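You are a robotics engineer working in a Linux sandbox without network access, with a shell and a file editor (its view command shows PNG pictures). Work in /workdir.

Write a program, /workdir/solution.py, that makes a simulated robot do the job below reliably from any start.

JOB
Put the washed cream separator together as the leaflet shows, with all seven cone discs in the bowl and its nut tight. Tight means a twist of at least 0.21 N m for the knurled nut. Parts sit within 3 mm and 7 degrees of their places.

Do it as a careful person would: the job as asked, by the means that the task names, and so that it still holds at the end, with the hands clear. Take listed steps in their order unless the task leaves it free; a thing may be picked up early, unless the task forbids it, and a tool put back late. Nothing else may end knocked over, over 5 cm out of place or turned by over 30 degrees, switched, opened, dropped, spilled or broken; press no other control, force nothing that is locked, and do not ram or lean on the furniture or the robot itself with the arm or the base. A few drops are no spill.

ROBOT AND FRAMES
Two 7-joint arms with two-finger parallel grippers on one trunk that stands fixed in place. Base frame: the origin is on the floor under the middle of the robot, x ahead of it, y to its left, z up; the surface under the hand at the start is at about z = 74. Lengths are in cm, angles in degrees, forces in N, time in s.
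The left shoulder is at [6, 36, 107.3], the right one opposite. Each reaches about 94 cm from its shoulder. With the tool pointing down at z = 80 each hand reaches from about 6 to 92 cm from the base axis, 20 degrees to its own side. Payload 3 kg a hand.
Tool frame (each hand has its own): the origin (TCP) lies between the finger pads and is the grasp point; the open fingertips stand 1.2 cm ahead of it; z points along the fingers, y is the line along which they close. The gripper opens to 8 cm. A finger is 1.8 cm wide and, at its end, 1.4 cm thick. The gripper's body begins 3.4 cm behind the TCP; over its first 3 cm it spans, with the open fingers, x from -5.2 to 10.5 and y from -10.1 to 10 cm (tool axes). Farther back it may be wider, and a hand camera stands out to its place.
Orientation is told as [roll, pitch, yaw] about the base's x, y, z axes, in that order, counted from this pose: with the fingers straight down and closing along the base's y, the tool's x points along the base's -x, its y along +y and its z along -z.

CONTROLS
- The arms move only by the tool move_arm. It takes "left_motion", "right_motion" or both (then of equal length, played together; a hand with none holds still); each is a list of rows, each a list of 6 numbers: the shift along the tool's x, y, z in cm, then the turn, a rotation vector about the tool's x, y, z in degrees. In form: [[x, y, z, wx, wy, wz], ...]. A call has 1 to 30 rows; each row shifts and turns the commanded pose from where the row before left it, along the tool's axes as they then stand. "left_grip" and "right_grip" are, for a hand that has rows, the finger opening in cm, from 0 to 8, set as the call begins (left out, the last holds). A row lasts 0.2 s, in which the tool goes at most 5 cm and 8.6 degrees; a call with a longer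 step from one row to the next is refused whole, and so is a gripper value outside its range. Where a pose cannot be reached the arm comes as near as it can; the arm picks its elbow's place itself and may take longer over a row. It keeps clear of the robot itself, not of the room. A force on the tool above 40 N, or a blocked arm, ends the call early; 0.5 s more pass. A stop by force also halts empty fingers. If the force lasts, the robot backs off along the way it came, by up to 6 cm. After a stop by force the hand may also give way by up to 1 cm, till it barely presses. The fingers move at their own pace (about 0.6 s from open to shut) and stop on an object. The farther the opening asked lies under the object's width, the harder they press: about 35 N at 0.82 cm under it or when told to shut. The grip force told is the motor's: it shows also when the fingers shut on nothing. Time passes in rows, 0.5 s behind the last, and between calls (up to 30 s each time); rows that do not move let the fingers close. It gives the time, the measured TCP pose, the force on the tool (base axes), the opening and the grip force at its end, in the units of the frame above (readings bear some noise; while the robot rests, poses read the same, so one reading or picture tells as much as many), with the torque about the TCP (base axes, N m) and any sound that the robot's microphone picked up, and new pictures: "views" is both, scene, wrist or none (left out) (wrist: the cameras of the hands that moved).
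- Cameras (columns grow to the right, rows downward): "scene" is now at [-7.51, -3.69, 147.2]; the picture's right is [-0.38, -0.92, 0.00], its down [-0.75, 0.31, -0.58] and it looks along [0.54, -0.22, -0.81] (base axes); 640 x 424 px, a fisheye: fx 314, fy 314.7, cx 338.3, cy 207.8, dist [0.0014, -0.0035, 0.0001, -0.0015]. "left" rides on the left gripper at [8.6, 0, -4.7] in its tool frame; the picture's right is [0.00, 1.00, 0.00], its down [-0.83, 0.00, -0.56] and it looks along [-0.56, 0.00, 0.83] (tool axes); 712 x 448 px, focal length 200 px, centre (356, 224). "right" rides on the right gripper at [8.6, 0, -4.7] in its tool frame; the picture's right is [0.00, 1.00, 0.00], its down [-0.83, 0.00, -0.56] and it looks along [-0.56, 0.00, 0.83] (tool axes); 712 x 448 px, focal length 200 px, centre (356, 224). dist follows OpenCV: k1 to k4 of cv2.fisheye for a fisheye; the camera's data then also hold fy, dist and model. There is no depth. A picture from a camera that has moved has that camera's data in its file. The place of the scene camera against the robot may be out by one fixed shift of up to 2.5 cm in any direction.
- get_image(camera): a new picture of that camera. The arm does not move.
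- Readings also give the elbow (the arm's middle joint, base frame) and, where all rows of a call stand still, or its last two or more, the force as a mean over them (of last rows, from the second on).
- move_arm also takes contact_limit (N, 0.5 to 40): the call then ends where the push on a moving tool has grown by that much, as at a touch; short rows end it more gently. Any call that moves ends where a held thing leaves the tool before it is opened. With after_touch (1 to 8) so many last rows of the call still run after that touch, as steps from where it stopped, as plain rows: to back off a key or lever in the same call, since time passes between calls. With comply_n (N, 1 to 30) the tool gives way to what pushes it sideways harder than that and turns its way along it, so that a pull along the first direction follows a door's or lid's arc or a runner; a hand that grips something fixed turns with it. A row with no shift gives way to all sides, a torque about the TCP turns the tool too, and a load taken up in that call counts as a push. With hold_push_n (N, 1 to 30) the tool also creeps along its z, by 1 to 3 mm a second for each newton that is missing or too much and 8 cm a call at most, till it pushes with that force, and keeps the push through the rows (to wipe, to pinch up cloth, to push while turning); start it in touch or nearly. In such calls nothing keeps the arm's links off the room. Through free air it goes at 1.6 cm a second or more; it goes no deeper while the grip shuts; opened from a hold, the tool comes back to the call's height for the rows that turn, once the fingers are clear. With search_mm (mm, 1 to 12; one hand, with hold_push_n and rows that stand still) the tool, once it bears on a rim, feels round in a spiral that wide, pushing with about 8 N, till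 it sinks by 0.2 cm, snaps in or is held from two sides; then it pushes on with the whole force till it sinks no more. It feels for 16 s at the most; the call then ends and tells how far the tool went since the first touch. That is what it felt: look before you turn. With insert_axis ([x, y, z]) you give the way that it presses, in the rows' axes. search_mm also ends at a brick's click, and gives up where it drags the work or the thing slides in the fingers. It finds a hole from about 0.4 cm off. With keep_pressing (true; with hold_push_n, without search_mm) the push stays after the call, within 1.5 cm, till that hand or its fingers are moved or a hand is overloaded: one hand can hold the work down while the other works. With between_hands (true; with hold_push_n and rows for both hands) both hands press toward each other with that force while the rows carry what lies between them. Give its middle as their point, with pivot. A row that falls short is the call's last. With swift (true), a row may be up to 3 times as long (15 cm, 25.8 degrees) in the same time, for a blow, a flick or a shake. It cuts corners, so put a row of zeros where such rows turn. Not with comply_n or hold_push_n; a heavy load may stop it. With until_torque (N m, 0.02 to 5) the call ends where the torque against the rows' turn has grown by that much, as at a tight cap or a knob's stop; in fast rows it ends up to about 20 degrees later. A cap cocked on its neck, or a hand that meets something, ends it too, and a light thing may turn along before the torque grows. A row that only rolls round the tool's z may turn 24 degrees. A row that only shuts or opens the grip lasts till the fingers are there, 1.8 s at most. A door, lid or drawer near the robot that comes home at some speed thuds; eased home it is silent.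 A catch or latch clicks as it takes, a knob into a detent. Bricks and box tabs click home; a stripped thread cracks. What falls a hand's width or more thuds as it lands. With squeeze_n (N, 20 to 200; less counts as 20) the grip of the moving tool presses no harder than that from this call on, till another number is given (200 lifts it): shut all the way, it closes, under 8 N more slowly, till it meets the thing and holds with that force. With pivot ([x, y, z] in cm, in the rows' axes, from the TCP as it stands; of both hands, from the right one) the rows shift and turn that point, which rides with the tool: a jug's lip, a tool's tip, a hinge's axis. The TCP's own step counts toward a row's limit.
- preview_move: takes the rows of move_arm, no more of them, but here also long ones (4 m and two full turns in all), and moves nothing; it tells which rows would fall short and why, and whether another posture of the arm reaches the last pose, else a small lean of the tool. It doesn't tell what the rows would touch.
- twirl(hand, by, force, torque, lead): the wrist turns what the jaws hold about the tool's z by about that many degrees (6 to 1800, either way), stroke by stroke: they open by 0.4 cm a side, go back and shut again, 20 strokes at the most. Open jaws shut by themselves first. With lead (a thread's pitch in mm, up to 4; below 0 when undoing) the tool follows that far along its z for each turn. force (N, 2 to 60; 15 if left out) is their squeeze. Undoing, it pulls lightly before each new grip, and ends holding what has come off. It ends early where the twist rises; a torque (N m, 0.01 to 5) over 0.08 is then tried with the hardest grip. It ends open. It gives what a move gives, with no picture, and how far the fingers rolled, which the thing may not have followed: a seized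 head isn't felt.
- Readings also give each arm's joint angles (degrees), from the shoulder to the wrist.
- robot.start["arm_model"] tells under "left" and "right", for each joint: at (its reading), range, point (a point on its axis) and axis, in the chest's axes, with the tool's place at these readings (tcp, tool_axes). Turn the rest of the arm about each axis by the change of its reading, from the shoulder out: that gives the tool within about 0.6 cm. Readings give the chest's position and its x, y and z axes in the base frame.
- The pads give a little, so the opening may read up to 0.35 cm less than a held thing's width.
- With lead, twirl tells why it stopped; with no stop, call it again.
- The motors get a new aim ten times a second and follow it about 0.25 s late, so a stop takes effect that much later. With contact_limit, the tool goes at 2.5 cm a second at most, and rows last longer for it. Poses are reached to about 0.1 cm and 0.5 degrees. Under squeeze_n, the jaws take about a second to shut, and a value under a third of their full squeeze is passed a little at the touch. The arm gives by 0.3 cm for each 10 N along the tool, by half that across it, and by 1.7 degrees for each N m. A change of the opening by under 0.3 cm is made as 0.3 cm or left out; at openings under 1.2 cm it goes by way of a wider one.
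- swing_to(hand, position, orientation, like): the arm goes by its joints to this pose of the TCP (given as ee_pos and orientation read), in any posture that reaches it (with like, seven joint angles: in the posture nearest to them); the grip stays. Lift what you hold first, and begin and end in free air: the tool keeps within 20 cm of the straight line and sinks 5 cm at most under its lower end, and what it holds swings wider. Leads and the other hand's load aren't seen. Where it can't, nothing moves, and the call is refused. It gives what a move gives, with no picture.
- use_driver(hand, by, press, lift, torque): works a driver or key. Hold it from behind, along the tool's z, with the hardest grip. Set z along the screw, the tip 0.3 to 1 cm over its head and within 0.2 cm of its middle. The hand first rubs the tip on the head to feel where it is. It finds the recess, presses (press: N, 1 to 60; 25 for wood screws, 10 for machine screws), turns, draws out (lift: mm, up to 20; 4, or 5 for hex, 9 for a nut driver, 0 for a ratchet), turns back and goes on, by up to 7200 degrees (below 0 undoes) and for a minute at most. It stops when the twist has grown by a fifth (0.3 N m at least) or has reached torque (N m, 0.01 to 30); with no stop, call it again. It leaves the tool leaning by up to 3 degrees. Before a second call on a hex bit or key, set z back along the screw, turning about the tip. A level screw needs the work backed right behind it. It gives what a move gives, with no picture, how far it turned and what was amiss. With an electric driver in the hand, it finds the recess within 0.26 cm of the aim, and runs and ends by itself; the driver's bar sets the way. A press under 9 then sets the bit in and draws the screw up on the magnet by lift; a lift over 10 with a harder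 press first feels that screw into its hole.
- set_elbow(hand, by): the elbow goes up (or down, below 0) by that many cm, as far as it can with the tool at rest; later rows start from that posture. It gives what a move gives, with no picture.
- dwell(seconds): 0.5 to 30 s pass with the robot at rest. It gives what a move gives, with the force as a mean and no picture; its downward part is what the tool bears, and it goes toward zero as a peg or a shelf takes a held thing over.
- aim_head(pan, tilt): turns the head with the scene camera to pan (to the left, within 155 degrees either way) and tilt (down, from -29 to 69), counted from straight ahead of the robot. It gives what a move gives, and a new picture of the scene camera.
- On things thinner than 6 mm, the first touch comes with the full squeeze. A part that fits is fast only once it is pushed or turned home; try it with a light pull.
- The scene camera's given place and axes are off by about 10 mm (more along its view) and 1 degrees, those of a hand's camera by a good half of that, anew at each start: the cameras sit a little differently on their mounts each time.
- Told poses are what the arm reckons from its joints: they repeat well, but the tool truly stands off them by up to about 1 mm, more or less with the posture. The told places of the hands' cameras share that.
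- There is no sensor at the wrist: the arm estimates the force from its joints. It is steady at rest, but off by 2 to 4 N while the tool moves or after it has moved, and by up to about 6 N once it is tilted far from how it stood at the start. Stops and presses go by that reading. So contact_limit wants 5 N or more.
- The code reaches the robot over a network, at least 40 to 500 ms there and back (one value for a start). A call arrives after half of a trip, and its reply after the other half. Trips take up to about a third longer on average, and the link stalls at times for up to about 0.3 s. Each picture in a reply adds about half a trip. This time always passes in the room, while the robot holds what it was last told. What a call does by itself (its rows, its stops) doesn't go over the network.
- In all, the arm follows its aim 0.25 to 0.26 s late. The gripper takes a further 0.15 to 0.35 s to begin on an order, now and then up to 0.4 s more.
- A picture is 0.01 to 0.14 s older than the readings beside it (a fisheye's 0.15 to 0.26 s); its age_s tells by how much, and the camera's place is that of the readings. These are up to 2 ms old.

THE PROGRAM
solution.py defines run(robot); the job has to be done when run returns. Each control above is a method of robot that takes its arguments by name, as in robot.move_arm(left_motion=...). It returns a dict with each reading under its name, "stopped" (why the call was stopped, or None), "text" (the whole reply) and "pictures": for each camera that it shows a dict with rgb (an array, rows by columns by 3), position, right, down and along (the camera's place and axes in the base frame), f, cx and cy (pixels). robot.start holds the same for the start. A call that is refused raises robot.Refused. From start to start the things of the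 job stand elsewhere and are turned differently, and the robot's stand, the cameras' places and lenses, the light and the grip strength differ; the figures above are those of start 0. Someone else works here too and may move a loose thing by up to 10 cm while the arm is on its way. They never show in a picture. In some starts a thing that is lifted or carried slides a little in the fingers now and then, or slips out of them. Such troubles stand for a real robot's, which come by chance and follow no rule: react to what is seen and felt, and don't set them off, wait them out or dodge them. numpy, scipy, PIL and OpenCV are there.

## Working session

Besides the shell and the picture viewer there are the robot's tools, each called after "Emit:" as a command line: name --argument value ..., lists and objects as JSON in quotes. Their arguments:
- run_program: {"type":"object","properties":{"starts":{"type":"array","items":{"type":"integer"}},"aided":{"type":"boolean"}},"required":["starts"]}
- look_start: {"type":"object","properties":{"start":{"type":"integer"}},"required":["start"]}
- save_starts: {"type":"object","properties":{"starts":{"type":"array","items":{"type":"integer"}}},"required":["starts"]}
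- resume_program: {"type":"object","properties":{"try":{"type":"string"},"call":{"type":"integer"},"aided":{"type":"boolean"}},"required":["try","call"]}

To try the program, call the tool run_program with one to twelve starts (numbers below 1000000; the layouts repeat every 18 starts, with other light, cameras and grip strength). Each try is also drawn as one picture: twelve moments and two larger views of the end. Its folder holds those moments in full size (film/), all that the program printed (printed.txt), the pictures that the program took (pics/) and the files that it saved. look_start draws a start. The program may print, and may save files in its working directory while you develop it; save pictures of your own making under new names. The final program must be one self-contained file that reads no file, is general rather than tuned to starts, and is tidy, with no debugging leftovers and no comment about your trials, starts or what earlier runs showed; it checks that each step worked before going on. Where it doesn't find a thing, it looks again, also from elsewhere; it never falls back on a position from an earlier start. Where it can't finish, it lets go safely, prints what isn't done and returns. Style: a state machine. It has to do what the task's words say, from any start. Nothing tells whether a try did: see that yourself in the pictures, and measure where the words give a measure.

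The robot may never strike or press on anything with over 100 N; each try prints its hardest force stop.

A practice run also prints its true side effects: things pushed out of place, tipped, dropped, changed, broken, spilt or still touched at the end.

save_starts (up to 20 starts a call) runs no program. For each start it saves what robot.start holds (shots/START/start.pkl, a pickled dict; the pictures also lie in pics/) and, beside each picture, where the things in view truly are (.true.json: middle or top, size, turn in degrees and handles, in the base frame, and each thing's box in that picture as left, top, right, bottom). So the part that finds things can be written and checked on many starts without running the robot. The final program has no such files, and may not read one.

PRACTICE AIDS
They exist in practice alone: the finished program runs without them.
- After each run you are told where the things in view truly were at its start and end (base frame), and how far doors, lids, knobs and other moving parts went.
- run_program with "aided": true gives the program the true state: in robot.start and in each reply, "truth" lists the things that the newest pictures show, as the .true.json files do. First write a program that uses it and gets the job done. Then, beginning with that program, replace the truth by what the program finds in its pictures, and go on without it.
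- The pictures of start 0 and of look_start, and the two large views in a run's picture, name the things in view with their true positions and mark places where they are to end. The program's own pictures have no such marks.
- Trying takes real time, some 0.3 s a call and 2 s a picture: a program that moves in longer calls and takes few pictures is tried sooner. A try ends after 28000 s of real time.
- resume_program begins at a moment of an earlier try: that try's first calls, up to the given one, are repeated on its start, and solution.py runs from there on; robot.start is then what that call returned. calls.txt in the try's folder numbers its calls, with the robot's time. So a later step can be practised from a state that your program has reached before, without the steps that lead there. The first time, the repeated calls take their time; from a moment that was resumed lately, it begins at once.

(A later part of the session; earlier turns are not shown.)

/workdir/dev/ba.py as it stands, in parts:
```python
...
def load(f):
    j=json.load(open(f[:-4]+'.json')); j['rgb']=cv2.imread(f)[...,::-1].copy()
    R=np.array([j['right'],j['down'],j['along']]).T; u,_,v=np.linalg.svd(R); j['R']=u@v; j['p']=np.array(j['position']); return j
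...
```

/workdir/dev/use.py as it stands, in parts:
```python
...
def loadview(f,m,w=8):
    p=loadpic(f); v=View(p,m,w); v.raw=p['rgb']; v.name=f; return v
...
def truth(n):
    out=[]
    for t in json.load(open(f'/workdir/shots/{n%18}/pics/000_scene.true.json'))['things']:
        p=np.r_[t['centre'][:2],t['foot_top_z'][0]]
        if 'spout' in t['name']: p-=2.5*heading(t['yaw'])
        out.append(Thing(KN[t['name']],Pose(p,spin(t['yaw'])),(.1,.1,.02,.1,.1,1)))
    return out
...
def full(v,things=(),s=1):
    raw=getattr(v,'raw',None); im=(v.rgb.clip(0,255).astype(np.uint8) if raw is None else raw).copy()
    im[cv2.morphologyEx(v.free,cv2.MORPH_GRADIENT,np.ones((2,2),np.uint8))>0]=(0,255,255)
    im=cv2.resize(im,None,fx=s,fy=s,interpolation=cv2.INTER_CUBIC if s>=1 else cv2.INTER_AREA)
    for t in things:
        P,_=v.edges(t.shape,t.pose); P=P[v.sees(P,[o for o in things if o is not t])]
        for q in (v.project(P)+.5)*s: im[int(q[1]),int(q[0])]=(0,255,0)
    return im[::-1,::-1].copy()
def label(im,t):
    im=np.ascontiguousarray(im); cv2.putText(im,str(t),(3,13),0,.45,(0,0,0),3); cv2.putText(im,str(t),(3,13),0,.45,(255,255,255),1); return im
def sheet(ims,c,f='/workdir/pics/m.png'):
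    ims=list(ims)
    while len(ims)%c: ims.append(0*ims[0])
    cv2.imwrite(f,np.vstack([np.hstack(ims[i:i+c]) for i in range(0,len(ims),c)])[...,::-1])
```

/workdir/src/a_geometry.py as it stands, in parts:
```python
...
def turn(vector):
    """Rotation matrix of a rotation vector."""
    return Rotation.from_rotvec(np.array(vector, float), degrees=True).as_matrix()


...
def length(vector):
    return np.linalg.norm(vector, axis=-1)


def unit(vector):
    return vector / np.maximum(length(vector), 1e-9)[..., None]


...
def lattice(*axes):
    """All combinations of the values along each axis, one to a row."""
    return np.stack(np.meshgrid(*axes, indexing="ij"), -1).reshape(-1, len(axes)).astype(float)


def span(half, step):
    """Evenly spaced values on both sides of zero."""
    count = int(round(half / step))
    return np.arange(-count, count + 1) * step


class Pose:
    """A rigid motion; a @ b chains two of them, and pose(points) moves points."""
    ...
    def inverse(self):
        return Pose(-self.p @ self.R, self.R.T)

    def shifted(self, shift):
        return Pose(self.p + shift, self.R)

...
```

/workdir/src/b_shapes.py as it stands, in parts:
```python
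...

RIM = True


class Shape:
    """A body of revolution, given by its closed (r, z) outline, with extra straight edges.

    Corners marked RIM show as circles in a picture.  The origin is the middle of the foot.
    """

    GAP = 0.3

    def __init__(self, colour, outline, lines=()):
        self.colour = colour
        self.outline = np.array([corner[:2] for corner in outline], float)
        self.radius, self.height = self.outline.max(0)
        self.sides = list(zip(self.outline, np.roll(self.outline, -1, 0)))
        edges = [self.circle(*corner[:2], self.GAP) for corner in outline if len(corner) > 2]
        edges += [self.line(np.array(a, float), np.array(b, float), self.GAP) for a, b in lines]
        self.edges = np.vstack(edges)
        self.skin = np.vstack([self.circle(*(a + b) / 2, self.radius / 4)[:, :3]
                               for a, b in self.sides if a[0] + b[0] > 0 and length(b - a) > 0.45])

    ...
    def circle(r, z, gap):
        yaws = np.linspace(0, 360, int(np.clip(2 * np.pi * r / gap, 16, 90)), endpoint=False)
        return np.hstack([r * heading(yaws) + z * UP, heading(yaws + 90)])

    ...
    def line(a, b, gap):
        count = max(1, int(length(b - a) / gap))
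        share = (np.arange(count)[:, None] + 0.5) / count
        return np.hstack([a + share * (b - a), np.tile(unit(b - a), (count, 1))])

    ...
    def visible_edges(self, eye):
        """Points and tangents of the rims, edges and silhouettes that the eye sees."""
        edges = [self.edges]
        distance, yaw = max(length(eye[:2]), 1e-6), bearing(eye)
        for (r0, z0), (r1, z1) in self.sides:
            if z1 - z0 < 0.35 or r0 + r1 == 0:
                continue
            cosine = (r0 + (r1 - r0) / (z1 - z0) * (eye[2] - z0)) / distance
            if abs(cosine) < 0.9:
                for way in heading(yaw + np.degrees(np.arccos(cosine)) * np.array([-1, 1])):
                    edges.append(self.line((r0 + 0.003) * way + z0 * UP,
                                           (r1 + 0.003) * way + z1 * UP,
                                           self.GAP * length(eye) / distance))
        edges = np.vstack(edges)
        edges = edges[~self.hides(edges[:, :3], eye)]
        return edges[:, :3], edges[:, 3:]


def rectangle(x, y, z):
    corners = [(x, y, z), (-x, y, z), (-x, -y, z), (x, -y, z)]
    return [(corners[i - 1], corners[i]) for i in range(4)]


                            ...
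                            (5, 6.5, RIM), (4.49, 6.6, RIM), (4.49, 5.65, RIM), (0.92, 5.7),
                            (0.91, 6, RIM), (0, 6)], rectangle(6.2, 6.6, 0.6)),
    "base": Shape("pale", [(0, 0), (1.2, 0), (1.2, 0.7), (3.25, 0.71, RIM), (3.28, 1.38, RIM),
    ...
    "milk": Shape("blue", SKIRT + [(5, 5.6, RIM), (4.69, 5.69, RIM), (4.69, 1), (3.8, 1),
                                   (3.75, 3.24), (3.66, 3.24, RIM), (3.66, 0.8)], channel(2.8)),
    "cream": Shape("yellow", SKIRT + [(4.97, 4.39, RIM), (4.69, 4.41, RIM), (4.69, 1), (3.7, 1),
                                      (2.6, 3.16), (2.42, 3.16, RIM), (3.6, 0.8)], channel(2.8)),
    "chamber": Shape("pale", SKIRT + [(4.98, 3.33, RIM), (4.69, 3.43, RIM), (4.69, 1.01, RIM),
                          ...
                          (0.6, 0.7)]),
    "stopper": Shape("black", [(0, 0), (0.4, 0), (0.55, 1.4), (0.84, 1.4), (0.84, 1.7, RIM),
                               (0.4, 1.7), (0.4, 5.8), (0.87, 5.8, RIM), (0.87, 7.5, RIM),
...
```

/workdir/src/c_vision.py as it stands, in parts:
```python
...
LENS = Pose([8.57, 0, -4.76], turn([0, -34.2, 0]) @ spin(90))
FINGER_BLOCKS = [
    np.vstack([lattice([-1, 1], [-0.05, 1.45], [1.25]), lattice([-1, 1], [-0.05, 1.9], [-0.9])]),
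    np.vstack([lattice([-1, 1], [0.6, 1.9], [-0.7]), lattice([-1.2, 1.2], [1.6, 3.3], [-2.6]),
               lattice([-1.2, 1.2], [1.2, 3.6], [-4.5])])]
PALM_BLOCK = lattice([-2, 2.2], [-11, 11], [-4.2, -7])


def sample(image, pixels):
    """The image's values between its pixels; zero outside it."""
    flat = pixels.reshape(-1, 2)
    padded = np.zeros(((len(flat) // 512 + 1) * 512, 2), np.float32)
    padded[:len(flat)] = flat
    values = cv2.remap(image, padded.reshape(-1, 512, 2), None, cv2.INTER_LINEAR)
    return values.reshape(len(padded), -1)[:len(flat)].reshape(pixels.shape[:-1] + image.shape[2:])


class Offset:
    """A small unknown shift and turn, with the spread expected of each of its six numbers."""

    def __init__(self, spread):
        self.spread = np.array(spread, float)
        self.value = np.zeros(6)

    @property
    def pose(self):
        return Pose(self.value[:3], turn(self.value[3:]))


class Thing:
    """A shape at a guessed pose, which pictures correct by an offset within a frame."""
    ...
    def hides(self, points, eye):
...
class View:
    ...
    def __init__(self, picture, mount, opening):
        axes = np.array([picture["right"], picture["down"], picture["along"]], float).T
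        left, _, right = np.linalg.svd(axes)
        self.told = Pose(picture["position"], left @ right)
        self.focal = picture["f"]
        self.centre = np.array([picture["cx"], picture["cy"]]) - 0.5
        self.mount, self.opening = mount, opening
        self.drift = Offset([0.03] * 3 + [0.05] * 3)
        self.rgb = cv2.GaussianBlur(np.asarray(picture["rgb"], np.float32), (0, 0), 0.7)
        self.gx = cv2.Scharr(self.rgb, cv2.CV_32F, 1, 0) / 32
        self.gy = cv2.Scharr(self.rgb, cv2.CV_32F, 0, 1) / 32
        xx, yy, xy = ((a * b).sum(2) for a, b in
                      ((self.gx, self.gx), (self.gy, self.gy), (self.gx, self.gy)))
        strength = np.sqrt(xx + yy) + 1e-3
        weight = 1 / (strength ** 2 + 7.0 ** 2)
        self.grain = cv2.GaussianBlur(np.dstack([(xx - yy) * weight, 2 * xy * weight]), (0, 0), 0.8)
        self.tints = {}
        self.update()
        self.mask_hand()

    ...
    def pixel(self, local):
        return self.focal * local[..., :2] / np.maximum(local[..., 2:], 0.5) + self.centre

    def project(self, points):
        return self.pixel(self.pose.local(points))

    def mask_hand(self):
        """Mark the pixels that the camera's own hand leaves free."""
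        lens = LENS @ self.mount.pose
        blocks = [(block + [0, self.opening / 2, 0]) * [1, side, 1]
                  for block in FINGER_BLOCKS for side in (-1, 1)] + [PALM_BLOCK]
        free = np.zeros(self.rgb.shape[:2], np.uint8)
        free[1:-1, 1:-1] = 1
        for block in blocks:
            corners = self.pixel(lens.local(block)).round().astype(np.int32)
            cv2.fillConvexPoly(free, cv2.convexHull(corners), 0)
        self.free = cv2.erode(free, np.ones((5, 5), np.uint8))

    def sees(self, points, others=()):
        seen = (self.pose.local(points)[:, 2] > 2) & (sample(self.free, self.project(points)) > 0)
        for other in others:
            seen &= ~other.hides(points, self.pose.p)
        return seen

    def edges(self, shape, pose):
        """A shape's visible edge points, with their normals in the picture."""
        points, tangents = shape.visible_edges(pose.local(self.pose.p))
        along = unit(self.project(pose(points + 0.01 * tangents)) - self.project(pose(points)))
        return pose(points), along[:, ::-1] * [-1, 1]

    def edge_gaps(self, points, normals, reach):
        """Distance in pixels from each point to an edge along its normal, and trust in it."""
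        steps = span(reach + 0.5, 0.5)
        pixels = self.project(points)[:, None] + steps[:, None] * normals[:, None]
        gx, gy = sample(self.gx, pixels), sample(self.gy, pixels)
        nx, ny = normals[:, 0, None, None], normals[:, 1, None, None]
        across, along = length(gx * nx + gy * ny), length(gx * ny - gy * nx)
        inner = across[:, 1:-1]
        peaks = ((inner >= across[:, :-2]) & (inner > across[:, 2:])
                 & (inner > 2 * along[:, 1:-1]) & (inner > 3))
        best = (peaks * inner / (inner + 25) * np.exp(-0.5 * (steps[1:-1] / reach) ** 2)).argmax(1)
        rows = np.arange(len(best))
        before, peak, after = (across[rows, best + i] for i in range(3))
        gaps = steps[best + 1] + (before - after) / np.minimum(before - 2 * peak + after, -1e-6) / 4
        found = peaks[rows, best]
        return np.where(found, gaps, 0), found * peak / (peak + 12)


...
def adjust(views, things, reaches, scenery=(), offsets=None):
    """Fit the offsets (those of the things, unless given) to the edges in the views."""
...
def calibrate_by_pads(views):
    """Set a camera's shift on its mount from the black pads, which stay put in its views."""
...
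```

View /workdir/pics/m.png

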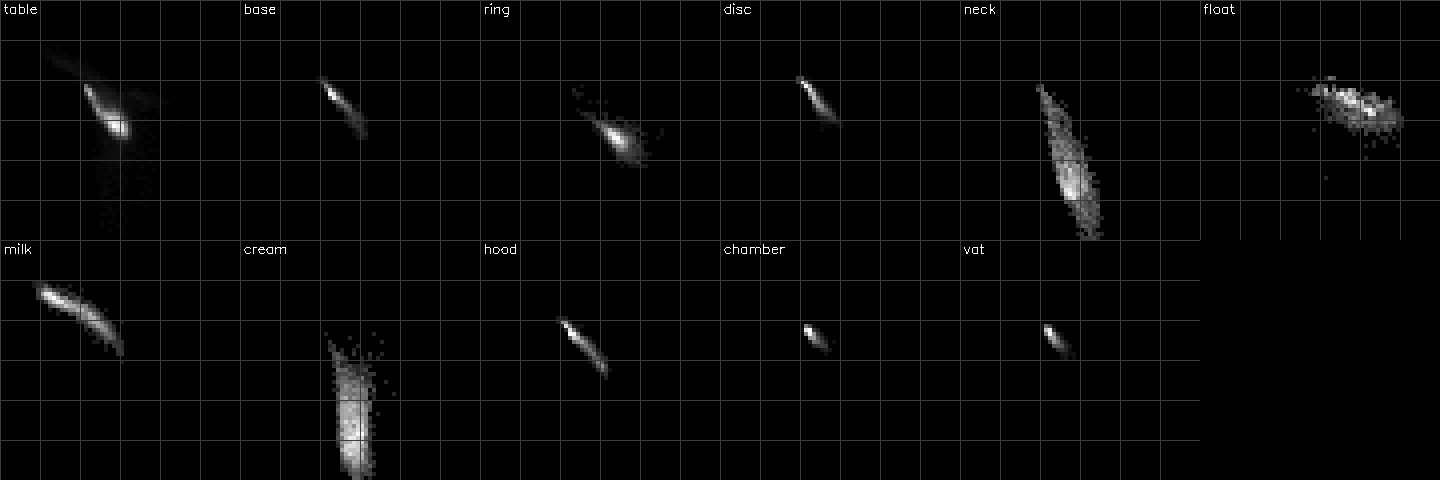

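```bash
cd /workdir && python3 - <<'E'
s=open('src/c_vision.py').read()
s=s.replace('''class Offset:
''','''def ramp(value, zero, one):
    return np.clip((value - zero) / (one - zero), 0, 1)


def tint(rgb, colour):
    """How well each pixel fits a colour, from 0 to 1."""
    red, green, blue = np.moveaxis(np.log(rgb + 8), -1, 0)
    warm, gold, bright = red - green, green - blue, rgb.max(-1)
    if colour == "yellow":
        return ramp(gold - warm, 0.2, 0.45)
    if colour == "blue":
        return ramp(gold, 0.03, -0.1)
    if colour == "red":
        return ramp(warm - gold, 0.15, 0.35)
    if colour == "orange":
        return ramp(warm, 0.53, 0.68) * ramp(abs(warm - gold), 0.45, 0.3) * ramp(bright, 70, 100)
    if colour == "black":
        return ramp(bright, 100, 70) * ramp(warm + gold, 0.9, 0.7) * ramp(gold, -0.1, 0)
    return ramp(warm + gold, 0.8, 0.55) * ramp(warm + gold, -0.3, -0.1) * ramp(bright, 55, 85)


class Offset:
''')
s=s.replace('''    def edge_gaps(self''','''    def tint(self, colour):
        if colour not in self.tints:
            self.tints[colour] = tint(self.rgb, colour)
        return self.tints[colour]

    def read(self, image, points, shifts):
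        """An image's values at the points under each shift, and where they are in view."""
        local = (self.pose.local(points).astype(np.float32)
                 + (shifts @ self.pose.R).astype(np.float32)[:, None])
        pixels = self.pixel(local)
        return sample(image, pixels), sample(self.free, pixels) * (local[..., 2] > 2)

    def edge_gaps(self''')
s=s.replace('self.centre = np.array([picture["cx"], picture["cy"]]) - 0.5','self.centre = np.array([picture["cx"], picture["cy"]], np.float32) - 0.5')
s+='''def thin_out(points, count):
    return np.linspace(0, len(points) - 1, min(count, len(points))).astype(int)


def likeness(views, shape, pose, shifts=np.zeros((1, 3)), scenery=(), detail=400, edges=True):
    """How well the views show the shape at the pose, from 0 to 1, for each of the shifts."""
    sums = np.zeros((4, len(shifts)))
    for view in views:
        weight = (20 / max(20, length(pose.p - view.pose.p))) ** 2
        skin = pose(shape.skin[~shape.hides(shape.skin, pose.local(view.pose.p))])
        points, normals = view.edges(shape, pose)
        for row, marks in ((0, skin), (2, points))[:1 + edges]:
            chosen = thin_out(marks, detail)
            share = weight / max(1, len(chosen))
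            for other in scenery:
                chosen = chosen[~other.hides(marks[chosen], view.pose.p)]
            image = view.grain if row else view.tint(shape.colour)
            values, seen = view.read(image, marks[chosen], shifts)
            if row:
                nx, ny = normals[chosen].T
                values = values[..., 0] * (nx * nx - ny * ny) + values[..., 1] * 2 * nx * ny
            sums[row] += share * (values * seen).sum(1)
            sums[row + 1] += share * seen.sum(1)
    colour, outline = sums[0::2] / (sums[1::2] + 0.03)
    return np.maximum(outline, 0) * ramp(colour, 0, 0.6) if edges else colour


def search(views, kind, rests, area, count=4):
    """The best matches of a kind of thing within an area, in any of its resting poses."""
    shape, tile = SHAPES[kind], 12.0
    coarse = lattice(span(tile / 2, 1), span(tile / 2, 1), [0])
    fine = lattice(span(1 / 3, 1 / 3), span(1 / 3, 1 / 3), [0])
    hits = []
    for centre in lattice(*(np.arange(a + tile / 2, b + tile / 2, tile) for a, b in area), [0]):
        corners = centre + TABLE * UP + lattice([-5, 0, 5], [-5, 0, 5], [2])
        merit = [view.sees(corners).mean() / length(corners[4] - view.pose.p) for view in views]
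        near = [views[i] for i in np.argsort(merit)[-4:] if merit[i] > 0]
        for rest in rests:
            pose = rest.shifted(centre)
            coloured = coarse[likeness(near, shape, pose, coarse, detail=40, edges=False) > 0.3]
            shifts = (coloured[:, None] + fine).reshape(-1, 3)
            if len(shifts):
                scores = likeness(near, shape, pose, shifts, detail=90)
                while scores.max() > 0.1:
                    best = shifts[scores.argmax()]
                    hits.append((scores.max(), pose.shifted(best), near))
                    scores[length(shifts - best) < 3] = 0
    found = []
    for _, pose, near in sorted(hits, key=lambda hit: -hit[0]):
        thing = Thing(kind, pose)
        if len(found) < count and all(length(thing.middle - other.middle) > 2 for other in found):
            adjust(near, [thing], (2.5, 2, 1.5))
            thing.score = likeness(near, shape, thing.pose)[0]
            found.append(thing)
    return sorted(found, key=lambda thing: -thing.score)


'''
open('src/c_vision.py','w').write(s)
E
sed -i 's/return values.reshape(len(padded), -1)\[:len(flat)\].reshape(pixels.shape\[:-1\] + image.shape\[2:\])/values = values.reshape(len(padded), -1)[:len(flat)]\n    return values.reshape(pixels.shape[:-1] + image.shape[2:])/' src/c_vision.py
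cat > dev/t_search.py <<'E'
exec(open('/workdir/dev/use.py').read())
Z=dict(drive=[74],base=[74,74.5,75],ring=[75.9],disc=[76.1],neck=[76.1],hood=[74],nut=[74],milk=[74],cream=[74],chamber=[74],float=[74],vat=[74],stopper=[75.1])
for d in sorted(glob.glob('runs/013_*')):
  n=int(d.split('start')[1]); T=truth(n); V=[]
  for h in HANDS:
    m=Offset([.8]*3+[.8]*3); v=[loadview(f,m) for f in sorted(glob.glob(d+f'/pics/*{h}.png'))]
    calibrate_by_pads(v); V+=v
  t0=time.time(); o=''
  for k,zs in Z.items():
    F=search(V,k,[Pose([0,0,z]) for z in zs],((26,110),(-75,69)),9 if k=='disc' else 3)
    tt=[t for t in T if t.kind==k]
    if tt:
        e=np.array([min(length((f.pose.p-t.pose.p)[:2]) for t in tt) for f in F]); s=np.array([f.score for f in F])
        o+=f"{k[:4]} {'' if (e<1).sum()==len(tt) else 'MISS'}{100*s[e<1].min(initial=1):.0f}/{100*s[e>=1].max(initial=0):.0f} "
    else: o+=f"{k[:4]}? "+'/'.join(f'{100*f.score:.0f}' for f in F[:2])+' '
  print(n,o,round(time.time()-t0,1))
E
python3 dev/t_search.py
```

```text
17 driv? 68/21 base 54/35 ring 62/0 disc 47/23 neck 54/17 hood 58/30 nut? 54/25 milk 51/0 crea 54/11 cham 68/36 floa 69/0 vat 64/22 stop? 16  24.9
18 driv? 70/21 base 52/33 ring 64/0 disc 50/27 neck 57/16 hood 58/27 nut? 53/26 milk 54/0 crea 59/11 cham 73/30 floa 70/16 vat 60/22 stop? 39/18  24.5
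21 driv? 59/20 base 47/36 ring 68/0 disc 43/25 neck 48/16 hood 60/31 nut? 44/29 milk 47/10 crea 48/0 cham 64/32 floa 59/0 vat 53/23 stop? 49/18  25.9
22 driv? 61/22 base 48/33 ring 53/0 disc 37/27 neck 43/16 hood 43/28 nut? 43/25 milk 48/0 crea 57/13 cham 72/37 floa 51/17 vat 58/22 stop? 25  24.8
24 driv? 68/21 base 44/31 ring 57/0 disc 47/23 neck 60/18 hood 40/22 nut? 49/37 milk 50/0 crea 52/15 cham 69/36 floa 59/0 vat 56/19 stop? 34  26.1
26 driv? 68/25 base 46/34 ring 63/0 disc 49/26 neck 50/18 hood 59/26 nut? 50/26 milk 57/0 crea 58/0 cham 72/33 floa 71/16 vat 58/23 stop? 30/11  23.9
27 driv? 63/21 base 51/32 ring 56/0 disc 50/28 neck 51/18 hood 59/25 nut? 47/28 milk 54/0 crea 54/0 cham 69/34 floa 56/14 vat 59/22 stop? 38  25.6
29 driv? 60/24 base 36/34 ring 60/0 disc 41/28 neck 51/17 hood 50/27 nut? 46/24 milk 48/0 crea 55/18 cham 69/35 floa 60/15 vat 61/20 stop? 32/11  24.4
30 driv? 66/32 base 39/36 ring 64/0 disc 42/24 neck 45/21 hood 59/25 nut? 64/26 milk 58/0 crea 57/11 cham 71/37 floa 70/12 vat 59/23 stop? 31  23.9
31 driv? 66/38 base 41/35 ring 70/0 disc 41/30 neck 48/19 hood 55/29 nut? 50/35 milk 51/0 crea 57/0 cham 69/45 floa 65/0 vat 56/27 stop? 41  26.0
32 driv? 69/23 base 54/32 ring 62/0 disc 45/28 neck 48/16 hood 54/24 nut? 40/22 milk 60/0 crea 68/21 cham 72/39 floa 68/0 vat 59/25 stop? 24  26.4
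34 driv? 65/25 base 44/37 ring 63/0 disc 46/28 neck 48/14 hood 59/27 nut? 33/22 milk 55/0 crea 53/0 cham 64/35 floa 60/0 vat 64/23 stop? 38/15  24.9
```

```bash
cd /workdir && ls runs/009_start1/pics | grep png | tr '\n' ' '; sed -n '/^def run/,$p' runs/009_start1/solution.py | tail -12; cut -c1-220 runs/009_start1/printed.txt | head -40
```

```text
031_left.png 040_left.png 044_left.png 049_left.png 052_left.png 056_left.png 061_right.png 064_left.png 161_left.png 166_left.png 167_right.png 175_left.png 177_right.png 180_left.png 181_right.png 184_left.png 185_right.png 188_left.png 189_right.png         b.call(L,[[0]*6],6.6); b.rel(L,[0,0,7])
    
    R=rpy(0,0,-70); p=[63.7,40.6]
    b.go(L,p+[93],R,6); fine(p+[80.1],R); b.grip(L,0,squeeze_n=200); b.rel(L,[0,0,18]); b.go(L,D+97*Z,R); b.pic(L,'bowl hood')
    b.go(L,D+86.5*Z,R,contact_limit=6); b.say(L); b.grip(L,6); b.rel(L,[0,0,7]); b.pic(L,'bowl hood','rubber ring'); b.pic(Rr)
    R=rpy(0,0,-90); p=[48.0,38.76]
    b.go(L,p+[93],R,5); fine(p+[75.4],R); b.grip(L,0); b.rel(L,[0,0,18]); b.go(L,D+92*Z,R); r=b.pic(L); print([t for t in r['truth'] if 'nut' in t['name']])
    b.go(L,D+87.5*Z,R,contact_limit=6,step=.2); b.say(L); b.pic(Rr)
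    for i in range(5):
        b.last=robot.twirl(hand=L,by=1800,force=20,torque=.3,lead=1.5); b.say(L,'twirl'); print(b.last['t'],b.last['text'].split('head pan')[1])
        b.pic(L,'knurled nut'); b.pic(Rr,'knurled nut')
        if b.last['stopped']: break
at [67.66, 22.85, 77.24] [0.1, 0.3, 81.0] F [-1.0, -0.2, -0.2] M [0.08, -0.01, -0.07] w 7.5 0.0 None {}
grip [67.67, 22.87, 77.25] [0.1, 0.3, 81.0] F [-1.0, 0.6, 0.7] M [-0.02, -0.02, -0.06] w 5.3 0.3 None {}
up [67.62, 22.9, 78.67] [0.1, 0.3, 81.0] F [-0.4, -1.7, -0.6] M [0.35, -0.03, -0.1] w 5.3 0.1 None {}
    rubber ring [67.6, 22.8, 76.1] [6.0, 6.0, 0.5] -98.0 0 [75.9, 76.4]
go left [67.6 22.8 77.2] err [ 0.12 -0.06  0.44] [ 0.1  -0.02 -0.  ] F [-5.4, 1.5, 11.7] w 5.3 0.0 t 45.3
grip [67.71, 22.73, 77.63] [0.0, -0.1, 81.0] F [-2.7, 1.1, 6.7] M [0.06, 0.07, -0.08] w 5.02 0.4 None {}
go left [67.71 22.73 79.13] err [-0.18  0.05 -0.41] [0. 0. 0.] F [-0.2, -0.2, -2.7] w 5.0 0.1 t 47.5
up [67.53, 22.78, 78.72] [0.0, -0.1, 81.0] F [-0.2, -0.2, -2.7] M [0.13, 0.14, -0.17] w 5.0 0.1 None {}
    rubber ring [67.6, 22.8, 76.1] [6.0, 6.0, 0.5] -98.0 0 [75.9, 76.4]
STOP stopped in row 1 (left hand): the force on the tool passed i
go left [67.6 22.8 77.2] err [ 0.01 -0.06  0.44] [ 0.1  -0.02 -0.  ] F [-0.9, 0.1, 0.2] w 5.0 0.1 t 48.9
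grip [67.61, 22.74, 77.63] [0.0, -0.1, 81.0] F [-0.9, 0.2, -0.2] M [-0.09, -0.03, -0.15] w 4.61 0.1 None {'stops so far': '1, the hardest at 43 N'}
up [67.53, 22.76, 79.05] [0.0, -0.1, 81.0] F [-1.9, 0.0, -1.1] M [0.15, -0.11, -0.22] w 4.61 0.1 None {'stops so far': '1, the hardest at 43 N'}
    rubber ring [67.6, 22.8, 76.1] [6.0, 6.0, 0.5] -98.0 0 [75.9, 76.4]
STOP stopped in row 1 (left hand): the force on the tool passed i
go left [67.6 22.8 77.2] err [ 0.16 -0.04  0.42] [ 0.1  -0.02 -0.  ] F [-1.6, -0.2, 0.7] w 4.61 0.0 t 52.5
grip [67.75, 22.76, 77.61] [0.0, -0.1, 81.0] F [-1.8, -0.2, -0.7] M [0.02, -0.12, 0.0] w 7.5 0.1 None {'stops so far': '2, the hardest at 58 N'}
    rubber ring [67.5, 22.8, 76.1] [6.0, 6.0, 0.5] -98.0 0 [75.9, 76.4]
grip [67.76, 22.76, 77.62] [0.0, -0.1, 81.0] F [-2.7, -0.3, -0.3] M [0.01, -0.13, -0.07] w 4.79 0.1 None {'stops so far': '2, the hardest at 58 N'}
    rubber ring [68.4, 22.7, 76.1] [6.0, 6.0, 0.5] -99.0 0 [75.9, 76.4]
at [56.07, -2.0, 85.98] [-0.2, -0.2, -60.0] F [-1.2, -0.3, -1.0] M [0.11, -0.16, -0.24] w 4.79 0.1 None {'stops so far': '2, the hardest at 58 N'}
    rubber ring [68.4, 22.7, 76.1] [6.0, 6.0, 0.5] -99.0 0 [75.9, 76.4]
grip [56.06, -2.02, 85.99] [0.0, 0.3, -60.0] F [-1.3, 0.1, -1.8] M [0.03, -0.12, -0.23] w 7.5 0.1 None {'stops so far': '2, the hardest at 58 N'}
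    rubber ring [68.4, 22.7, 76.1] [6.0, 6.0, 0.5] -99.0 0 [75.9, 76.4]
at [63.73, 40.59, 80.05] [-0.1, -0.1, -70.0] F [-1.3, -0.7, 0.2] M [0.03, -0.09, 0.02] w 6.04 0.0 None {'stops so far': '2, the hardest at 58 N'}
grip [63.74, 40.59, 80.15] [-0.1, -0.1, -70.0] F [-1.4, -0.3, 2.5] M [0.05, -0.1, -0.1] w 3.37 31.8 None {'stops so far': '2, the hardest at 58 N'}
    bowl hood [56.2, -2.0, 93.7] [6.4, 6.4, 6.1] -91.0 0 [90.7, 96.8]
STOP stopped in row 3 (left hand): the force on the tool changed 
go left [56.01 -1.99 86.5 ] err [0.04 0.03 1.17] [ 0.22 -0.03  0.1 ] F [-0.9, -1.0, -1.6] w 3.37 32.1 t 207.0
 [56.05, -1.96, 87.67] [0.1, 0.2, -69.9] F [-0.9, -1.0, -1.6] M [0.13, -0.11, -0.04] w 3.37 32.1 stopped in row 3 (left hand): the force on the tool changed by as much as was asked; the c {'stops so far': '2, the hardest
grip [56.05, -1.96, 87.66] [0.1, 0.2, -69.9] F [-1.1, -0.9, -1.3] M [0.15, -0.12, -0.04] w 5.97 0.1 None {'stops so far': '2, the hardest at 58 N'}
    rubber ring [68.4, 22.7, 76.1] [6.0, 6.0, 0.5] -99.0 0 [75.9, 76.4]
    bowl hood [56.0, -1.9, 84.6] [6.4, 6.4, 6.1] -92.0 0 [81.5, 87.7]
at [48.04, 38.73, 75.44] [0.1, -0.1, -89.8] F [-2.8, -0.9, -0.7] M [0.11, -0.34, -0.08] w 4.96 0.0 None {'stops so far': '2, the hardest at 58 N'}
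grip [48.04, 38.72, 75.43] [0.1, -0.1, -90.3] F [-2.1, -2.0, -1.3] M [0.16, -0.32, -0.05] w 2.62 31.9 None {'stops so far': '2, the hardest at 58 N'}
[]
STOP stopped in row 12 (left hand): the force on the tool changed
go left [56.01 -1.99 87.5 ] err [ 0.09 -0.07  2.82] [0.  0.  0.2] F [-2.4, -0.6, 0.0] w 2.62 31.7 t 225.9
 [56.1, -2.06, 90.32] [0.0, 0.0, -89.8] F [-2.4, -0.6, 0.0] M [0.2, -0.09, -0.27] w 2.62 31.7 stopped in row 12 (left hand): the force on the tool changed by as much as was asked; the  {'stops so far': '2, the hardest at
twirl [56.0, -1.93, 89.8] [-0.1, 0.4, 99.4] F [-1.1, -1.1, 0.2] M [0.06, -0.09, -0.03] w 4.13 0.1 None {'stops so far': '2, the hardest at 58 N', 'fingers rolled': 1070.0, 'strokes': 7}
```

```bash
cd /workdir && cat >> dev/use.py <<'E'
def section(v,xy,rmax,z0,z1,res=.02,s=None):
    d=unit(np.r_[np.array(xy)-v.pose.p[:2],0]); s=np.array([d[1],-d[0],0]) if s is None else s
    r=np.arange(-rmax,rmax,res); z=np.arange(z1,z0,-res)
    P=np.r_[xy,0]+r[None,:,None]*s+z[:,None,None]*UP
    im=cv2.remap(v.raw,v.project(P).astype(np.float32),None,cv2.INTER_CUBIC)
    for a in range(-int(rmax),int(rmax)+1):
        for b in range(1,int(z1-z0)+1): cv2.circle(im,(int((a+rmax)/res),int((z1-z0-b)/res)),1,(0,255,0),-1)
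    return im
def M1(h):
    m=Offset([.8]*6); m.value=np.array({'right':[.564,-.345,-.823,.062,-.297,.453],'left':[-.015,-.384,.156,.411,.064,-.016]}[h]); return m
E
cat > /tmp/a.py <<'E'
exec(open('/workdir/dev/use.py').read())
v=loadview('runs/012_start1/pics/288_left.png',M1('left'),1.65); T=v.told@LENS.inverse()
a=section(v,T.p[:2],2,T.p[2]-7.1-1,T.p[2]-7.1+8.0,.02)[:448]
v2=loadview('runs/011_start1/pics/251_right.png',M1('right'),4.85)
b=section(v2,[68.57,29.52],2,74.1,83.1,.02)[:448]
ims=[np.hstack([a,b,np.zeros((448,312,3),np.uint8)]),full(v2)]
for f,k,r in (('199','milk',7.8),('216','cream',7.0)):
    v=loadview(f'runs/011_start1/pics/{f}_right.png',M1('right'),1.8); T=v.told@LENS.inverse()
    t=Thing(k,T@Pose([-r,0,2.7],turn([180,0,0])),(.5,.05,.5,.5,5,1),T)
    im=full(v,[t],2.5); ims.append(im[50:498,540:1252])
sheet(ims,2)
E
python3 /tmp/a.py
```

```text
(no output)
```

View /workdir/pics/m.png

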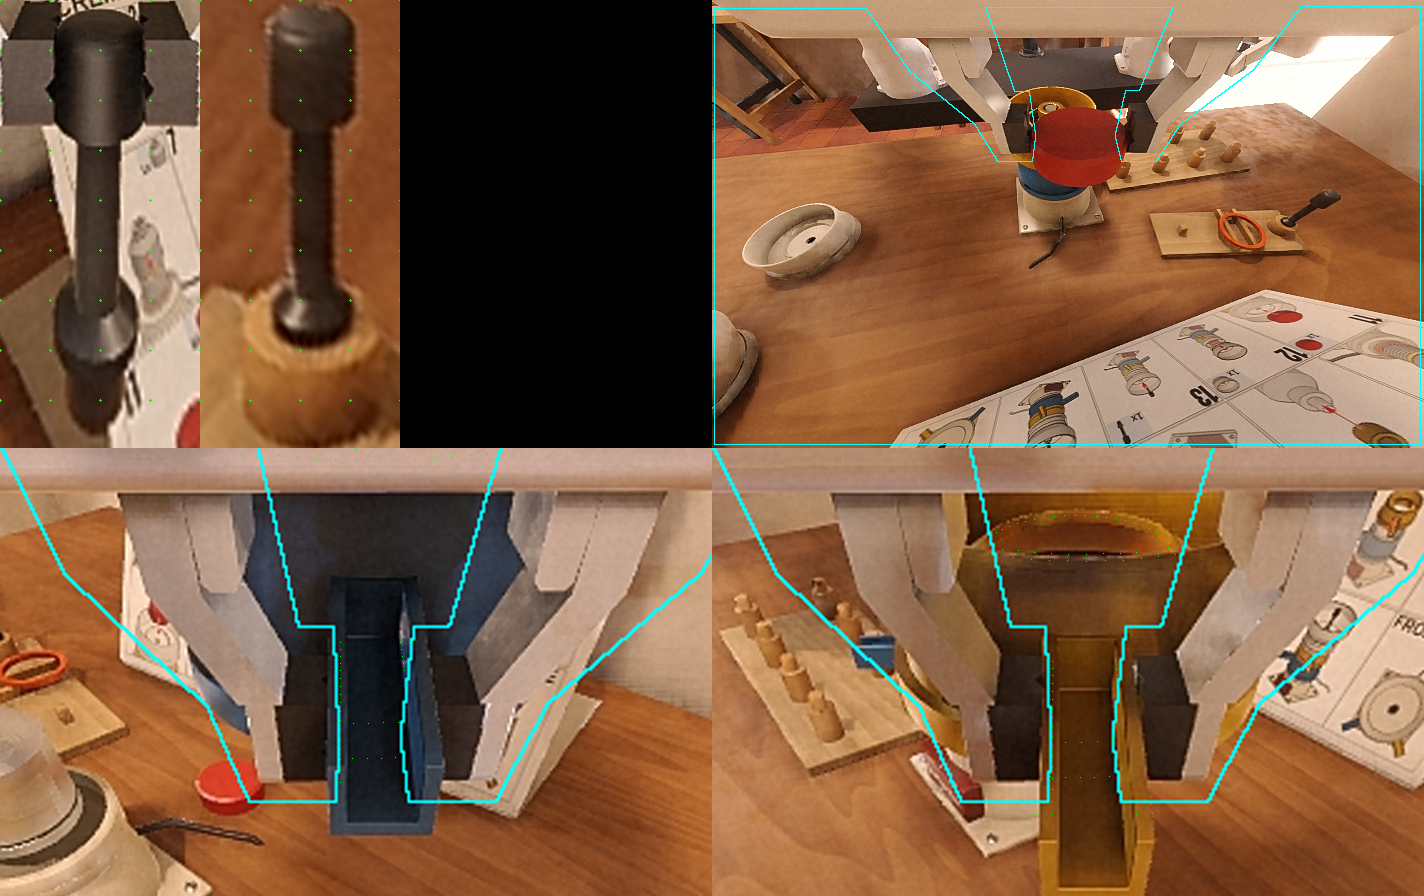

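```bash
cd /workdir && cat > /tmp/a.py <<'E'
exec(open('/workdir/dev/use.py').read())
T=truth(1); ims=[]
V=[loadview(f,M1('right')) for f in sorted(glob.glob('runs/00[45]_start1/pics/*right.png'))]
for k in('milk','cream'):
    t=[t for t in T if t.kind==k][0]; t=Thing(k,t.pose); adjust(V,[t],(3,2,1.5)); print(t.pose.p,t.pose.yaw)
    def merit(v):
        e=t.pose.local(v.pose.p)-[8,0,2]; return v.sees(t.pose([[10,0,2],[6,0,2]]),[o for o in T if o.kind!=k]).all()*abs(e[1])/length(e)**2
    def merit2(v):
        e=t.pose.local(v.pose.p)-[8,0,2]; return v.sees(t.pose([[10,0,2],[6,0,2]])).all()*abs(e[2])/length(e)**2
    for v in sorted(V,key=merit)[-2:]:
        y=.9*np.sign(t.pose.local(v.pose.p)[1]); P=t.pose(lattice(np.arange(4,12,.02),[y],np.arange(5,-1,-.02))).reshape(400,300,3).transpose(1,0,2)
        im=cv2.remap(v.raw,v.project(P).astype(np.float32),None,cv2.INTER_CUBIC); im[::50,::5]=im[::5,::50]=(0,255,0); ims.append(label(im,t.pose.local(v.pose.p).round()))
    v=max(V,key=merit2); P=t.pose(lattice(np.arange(4,12,.02),np.arange(3,-3,-.02),[2.7])).reshape(400,300,3).transpose(1,0,2)
    im=cv2.remap(v.raw,v.project(P).astype(np.float32),None,cv2.INTER_CUBIC); im[::50,::5]=im[::5,::50]=(0,255,0); ims.append(label(im,t.pose.local(v.pose.p).round()))
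sheet([(255*(i/255)**.7).astype(np.uint8) for i in ims],3)
E
python3 /tmp/a.py
```

```text
[ 64.56 -18.96  74.01] -138.77791887837435
[ 49.73 -18.82  73.99] -122.91018622549016
```

View /workdir/pics/m.png

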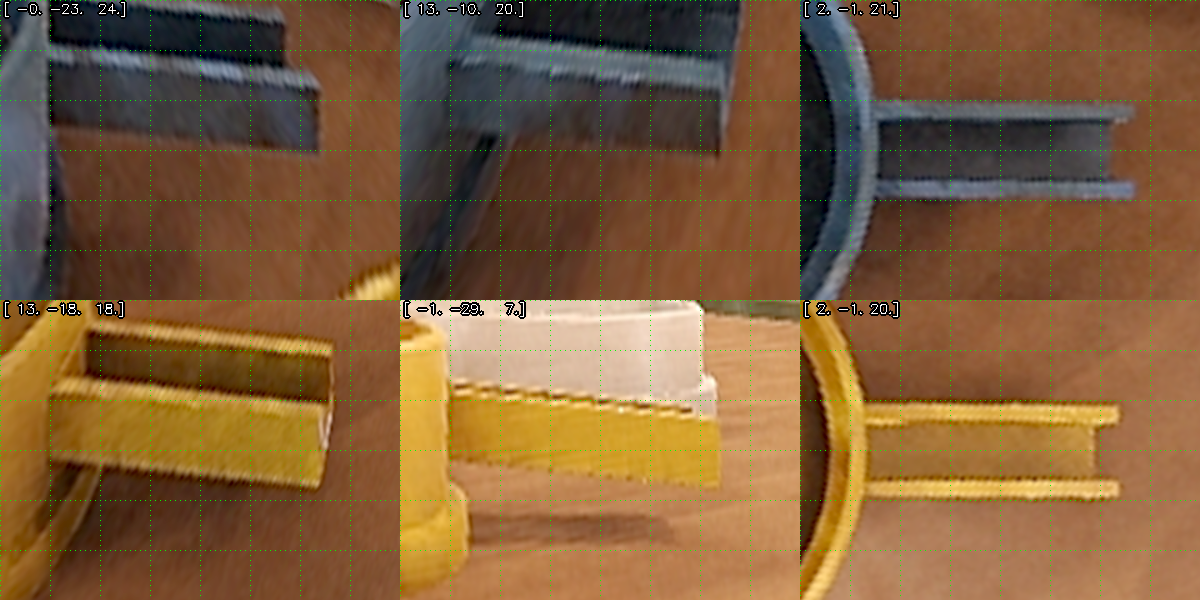

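```bash
cd /workdir && python3 - <<'E'
import re
s=open('src/b_shapes.py').read()
s=s.replace('''    Corners marked RIM show as circles in a picture.  The origin is the middle of the foot.
''','''    Corners marked RIM show as circles in a picture.  A straight edge is given by its ends
    and the side from which it can be seen.  The origin is the middle of the foot.
''')
s=s.replace('''        edges += [self.line(np.array(a, float), np.array(b, float), self.GAP) for a, b in lines]
        self.edges = np.vstack(edges)
''','''        facing = [ALL_ROUND] * len(edges) + [line[2] for line in lines]
        edges += [self.line(*np.array(line[:2], float), self.GAP) for line in lines]
        self.edges = np.vstack(edges)
        self.facing = np.repeat(facing, [len(edge) for edge in edges], 0)
''')
s=s.replace("RIM = True\n","RIM = True\nALL_ROUND = (0, 0, 0)\n")
s=s.replace("edges = [self.edges]\n","edges = [self.edges[((eye - self.edges[:, :3]) * self.facing).sum(1) >= 0]]\n")
a=s.index('def rectangle'); b=s.index('SKIRT =')
s=s[:a]+'''def plate(x, y, top):
    """Edges of a rectangular plate."""
    corners = np.array([(x, y, 0), (-x, y, 0), (-x, -y, 0), (x, -y, 0)])
    sides = list(zip(corners, np.roll(corners, 1, 0)))
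    return ([(a + top * UP, b + top * UP, ALL_ROUND) for a, b in sides]
            + [(a, b, unit(a + b) - 0.3 * UP) for a, b in sides])


def channel(top):
    """Edges of a spout's channel, which slopes away along x."""
    end, low = top - 0.52, top - 1.83
    lines = [((5, y, top), (10.37, y, end), ALL_ROUND) for y in (-0.9, -0.63, 0.63, 0.9)]
    for y in (-0.9, 0.9):
        lines += [((5, y, top - 1.3), (10.37, y, low), (0, y, -0.15)),
                  ((10.37, y, end), (10.37, y, low), (0, y, -0.15))]
    return lines + [((10.37, -0.9, low), (10.37, 0.9, low), (1, 0, 0))]


'''+s[b:]
s=s.replace('rectangle(6.2, 6.6, 0.6)','plate(6.2, 6.6, 0.6)').replace('(3.66, 0.8)], channel(2.8)','(3.66, 0.8)], channel(3.75)').replace('(3.6, 0.8)], channel(2.8)','(3.6, 0.8)], channel(3.1)')
a=s.index('    "stopper"')
s=s[:a]+'''    "stopper": Shape("black", [(0, 0), (0.52, 0), (0.58, 0.9), (0.83, 1.7, RIM), (0.42, 2),
                               (0.42, 5.75), (0.85, 5.8, RIM), (0.85, 7.45, RIM), (0, 7.6)]),
}


'''
open('src/b_shapes.py','w').write(s)
s=open('src/c_vision.py').read()
a=s.index('FINGER_BLOCKS = ['); b=s.index('def sample')
s=s[:a]+'''FINGER_BLOCKS = [
    np.vstack([lattice([-0.85, 0.85], [0.1, 1.35], [1.15]),
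               lattice([-0.85, 0.85], [0.1, 1.75], [-0.7])]),
    np.vstack([lattice([-0.85, 0.85], [0.9, 1.75], [-0.7]),
               lattice([-0.85, 0.85], [1.9, 3.1], [-2.5]), lattice([-1, 1], [1.3, 3], [-4.5])])]
PALM_BLOCK = lattice([-2, 2.4], [-11, 11], [-3.4, -7])


'''+s[b:]
s=s.replace('''        free = np.zeros(self.rgb.shape[:2], np.uint8)
        free[1:-1, 1:-1] = 1
''','''        free = np.zeros(self.rgb.shape[:2], np.uint8)
        free[2:-2, 2:-2] = 2
''').replace("cv2.convexHull(corners), 0)","cv2.convexHull(corners), 1)").replace("np.ones((5, 5), np.uint8))","np.ones((3, 3), np.uint8))")
s=s.replace('"""Mark the pixels that the camera\'s own hand leaves free."""','"""Mark the pixels: 2 where they are free, 1 where they show the camera\'s own hand."""')
s=s.replace('''    def sees(self, points, others=()):
        seen = (self.pose.local(points)[:, 2] > 2) & (sample(self.free, self.project(points)) > 0)
''','''    def unmasked(self, local, pixels):
        nearer = (local + self.mount.value[:3]) @ LENS.R[0] + LENS.p[0] > 0.9
        return (sample(self.free, pixels) + nearer >= 2) & (local[..., 2] > 2)

    def sees(self, points, others=()):
        seen = self.unmasked(self.pose.local(points), self.project(points))
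''').replace("sample(self.free, pixels) * (local[..., 2] > 2)","self.unmasked(local, pixels)")
open('src/c_vision.py','w').write(s)
E
cat >> dev/use.py <<'E'
def survey(n):
    M=pickle.load(open('/workdir/dev/mounts.pkl','rb')); V=[]
    for h in HANDS:
        m=Offset([.8]*6); m.value=M[n,h]; V+=[loadview(f,m) for f in sorted(glob.glob(f'/workdir/runs/01[34]_start{n}/pics/*{h}.png'))]
    return V
def ortho(V,z=74,res=.3):
    xs=np.arange(125,15,-res); ys=np.arange(90,-95,-res); P=lattice(xs,ys,[z]); best=np.zeros(len(P)); im=np.zeros((len(P),3),np.uint8)
    for v in V:
        w=v.sees(P)/length(P-v.pose.p); k=w>best; best[k]=w[k]; im[k]=sample(v.rgb,v.project(P[k]))
    im=im.reshape(len(xs),len(ys),3)
    for x in range(20,125,20):
        for y in range(-80,90,20): cv2.circle(im,(int((90-y)/res),int((125-x)/res)),3 if (x,y)==(60,0) else 1,(0,255,0),-1)
    return im
E
cat > /tmp/a.py <<'E'
exec(open('/workdir/dev/use.py').read())
sheet([label(ortho(survey(n),res=.4),n) for n in (17,18,21,22,24,26,27,29,30,31,32,34)],3)
E
python3 /tmp/a.py
```

```text
(no output)
```

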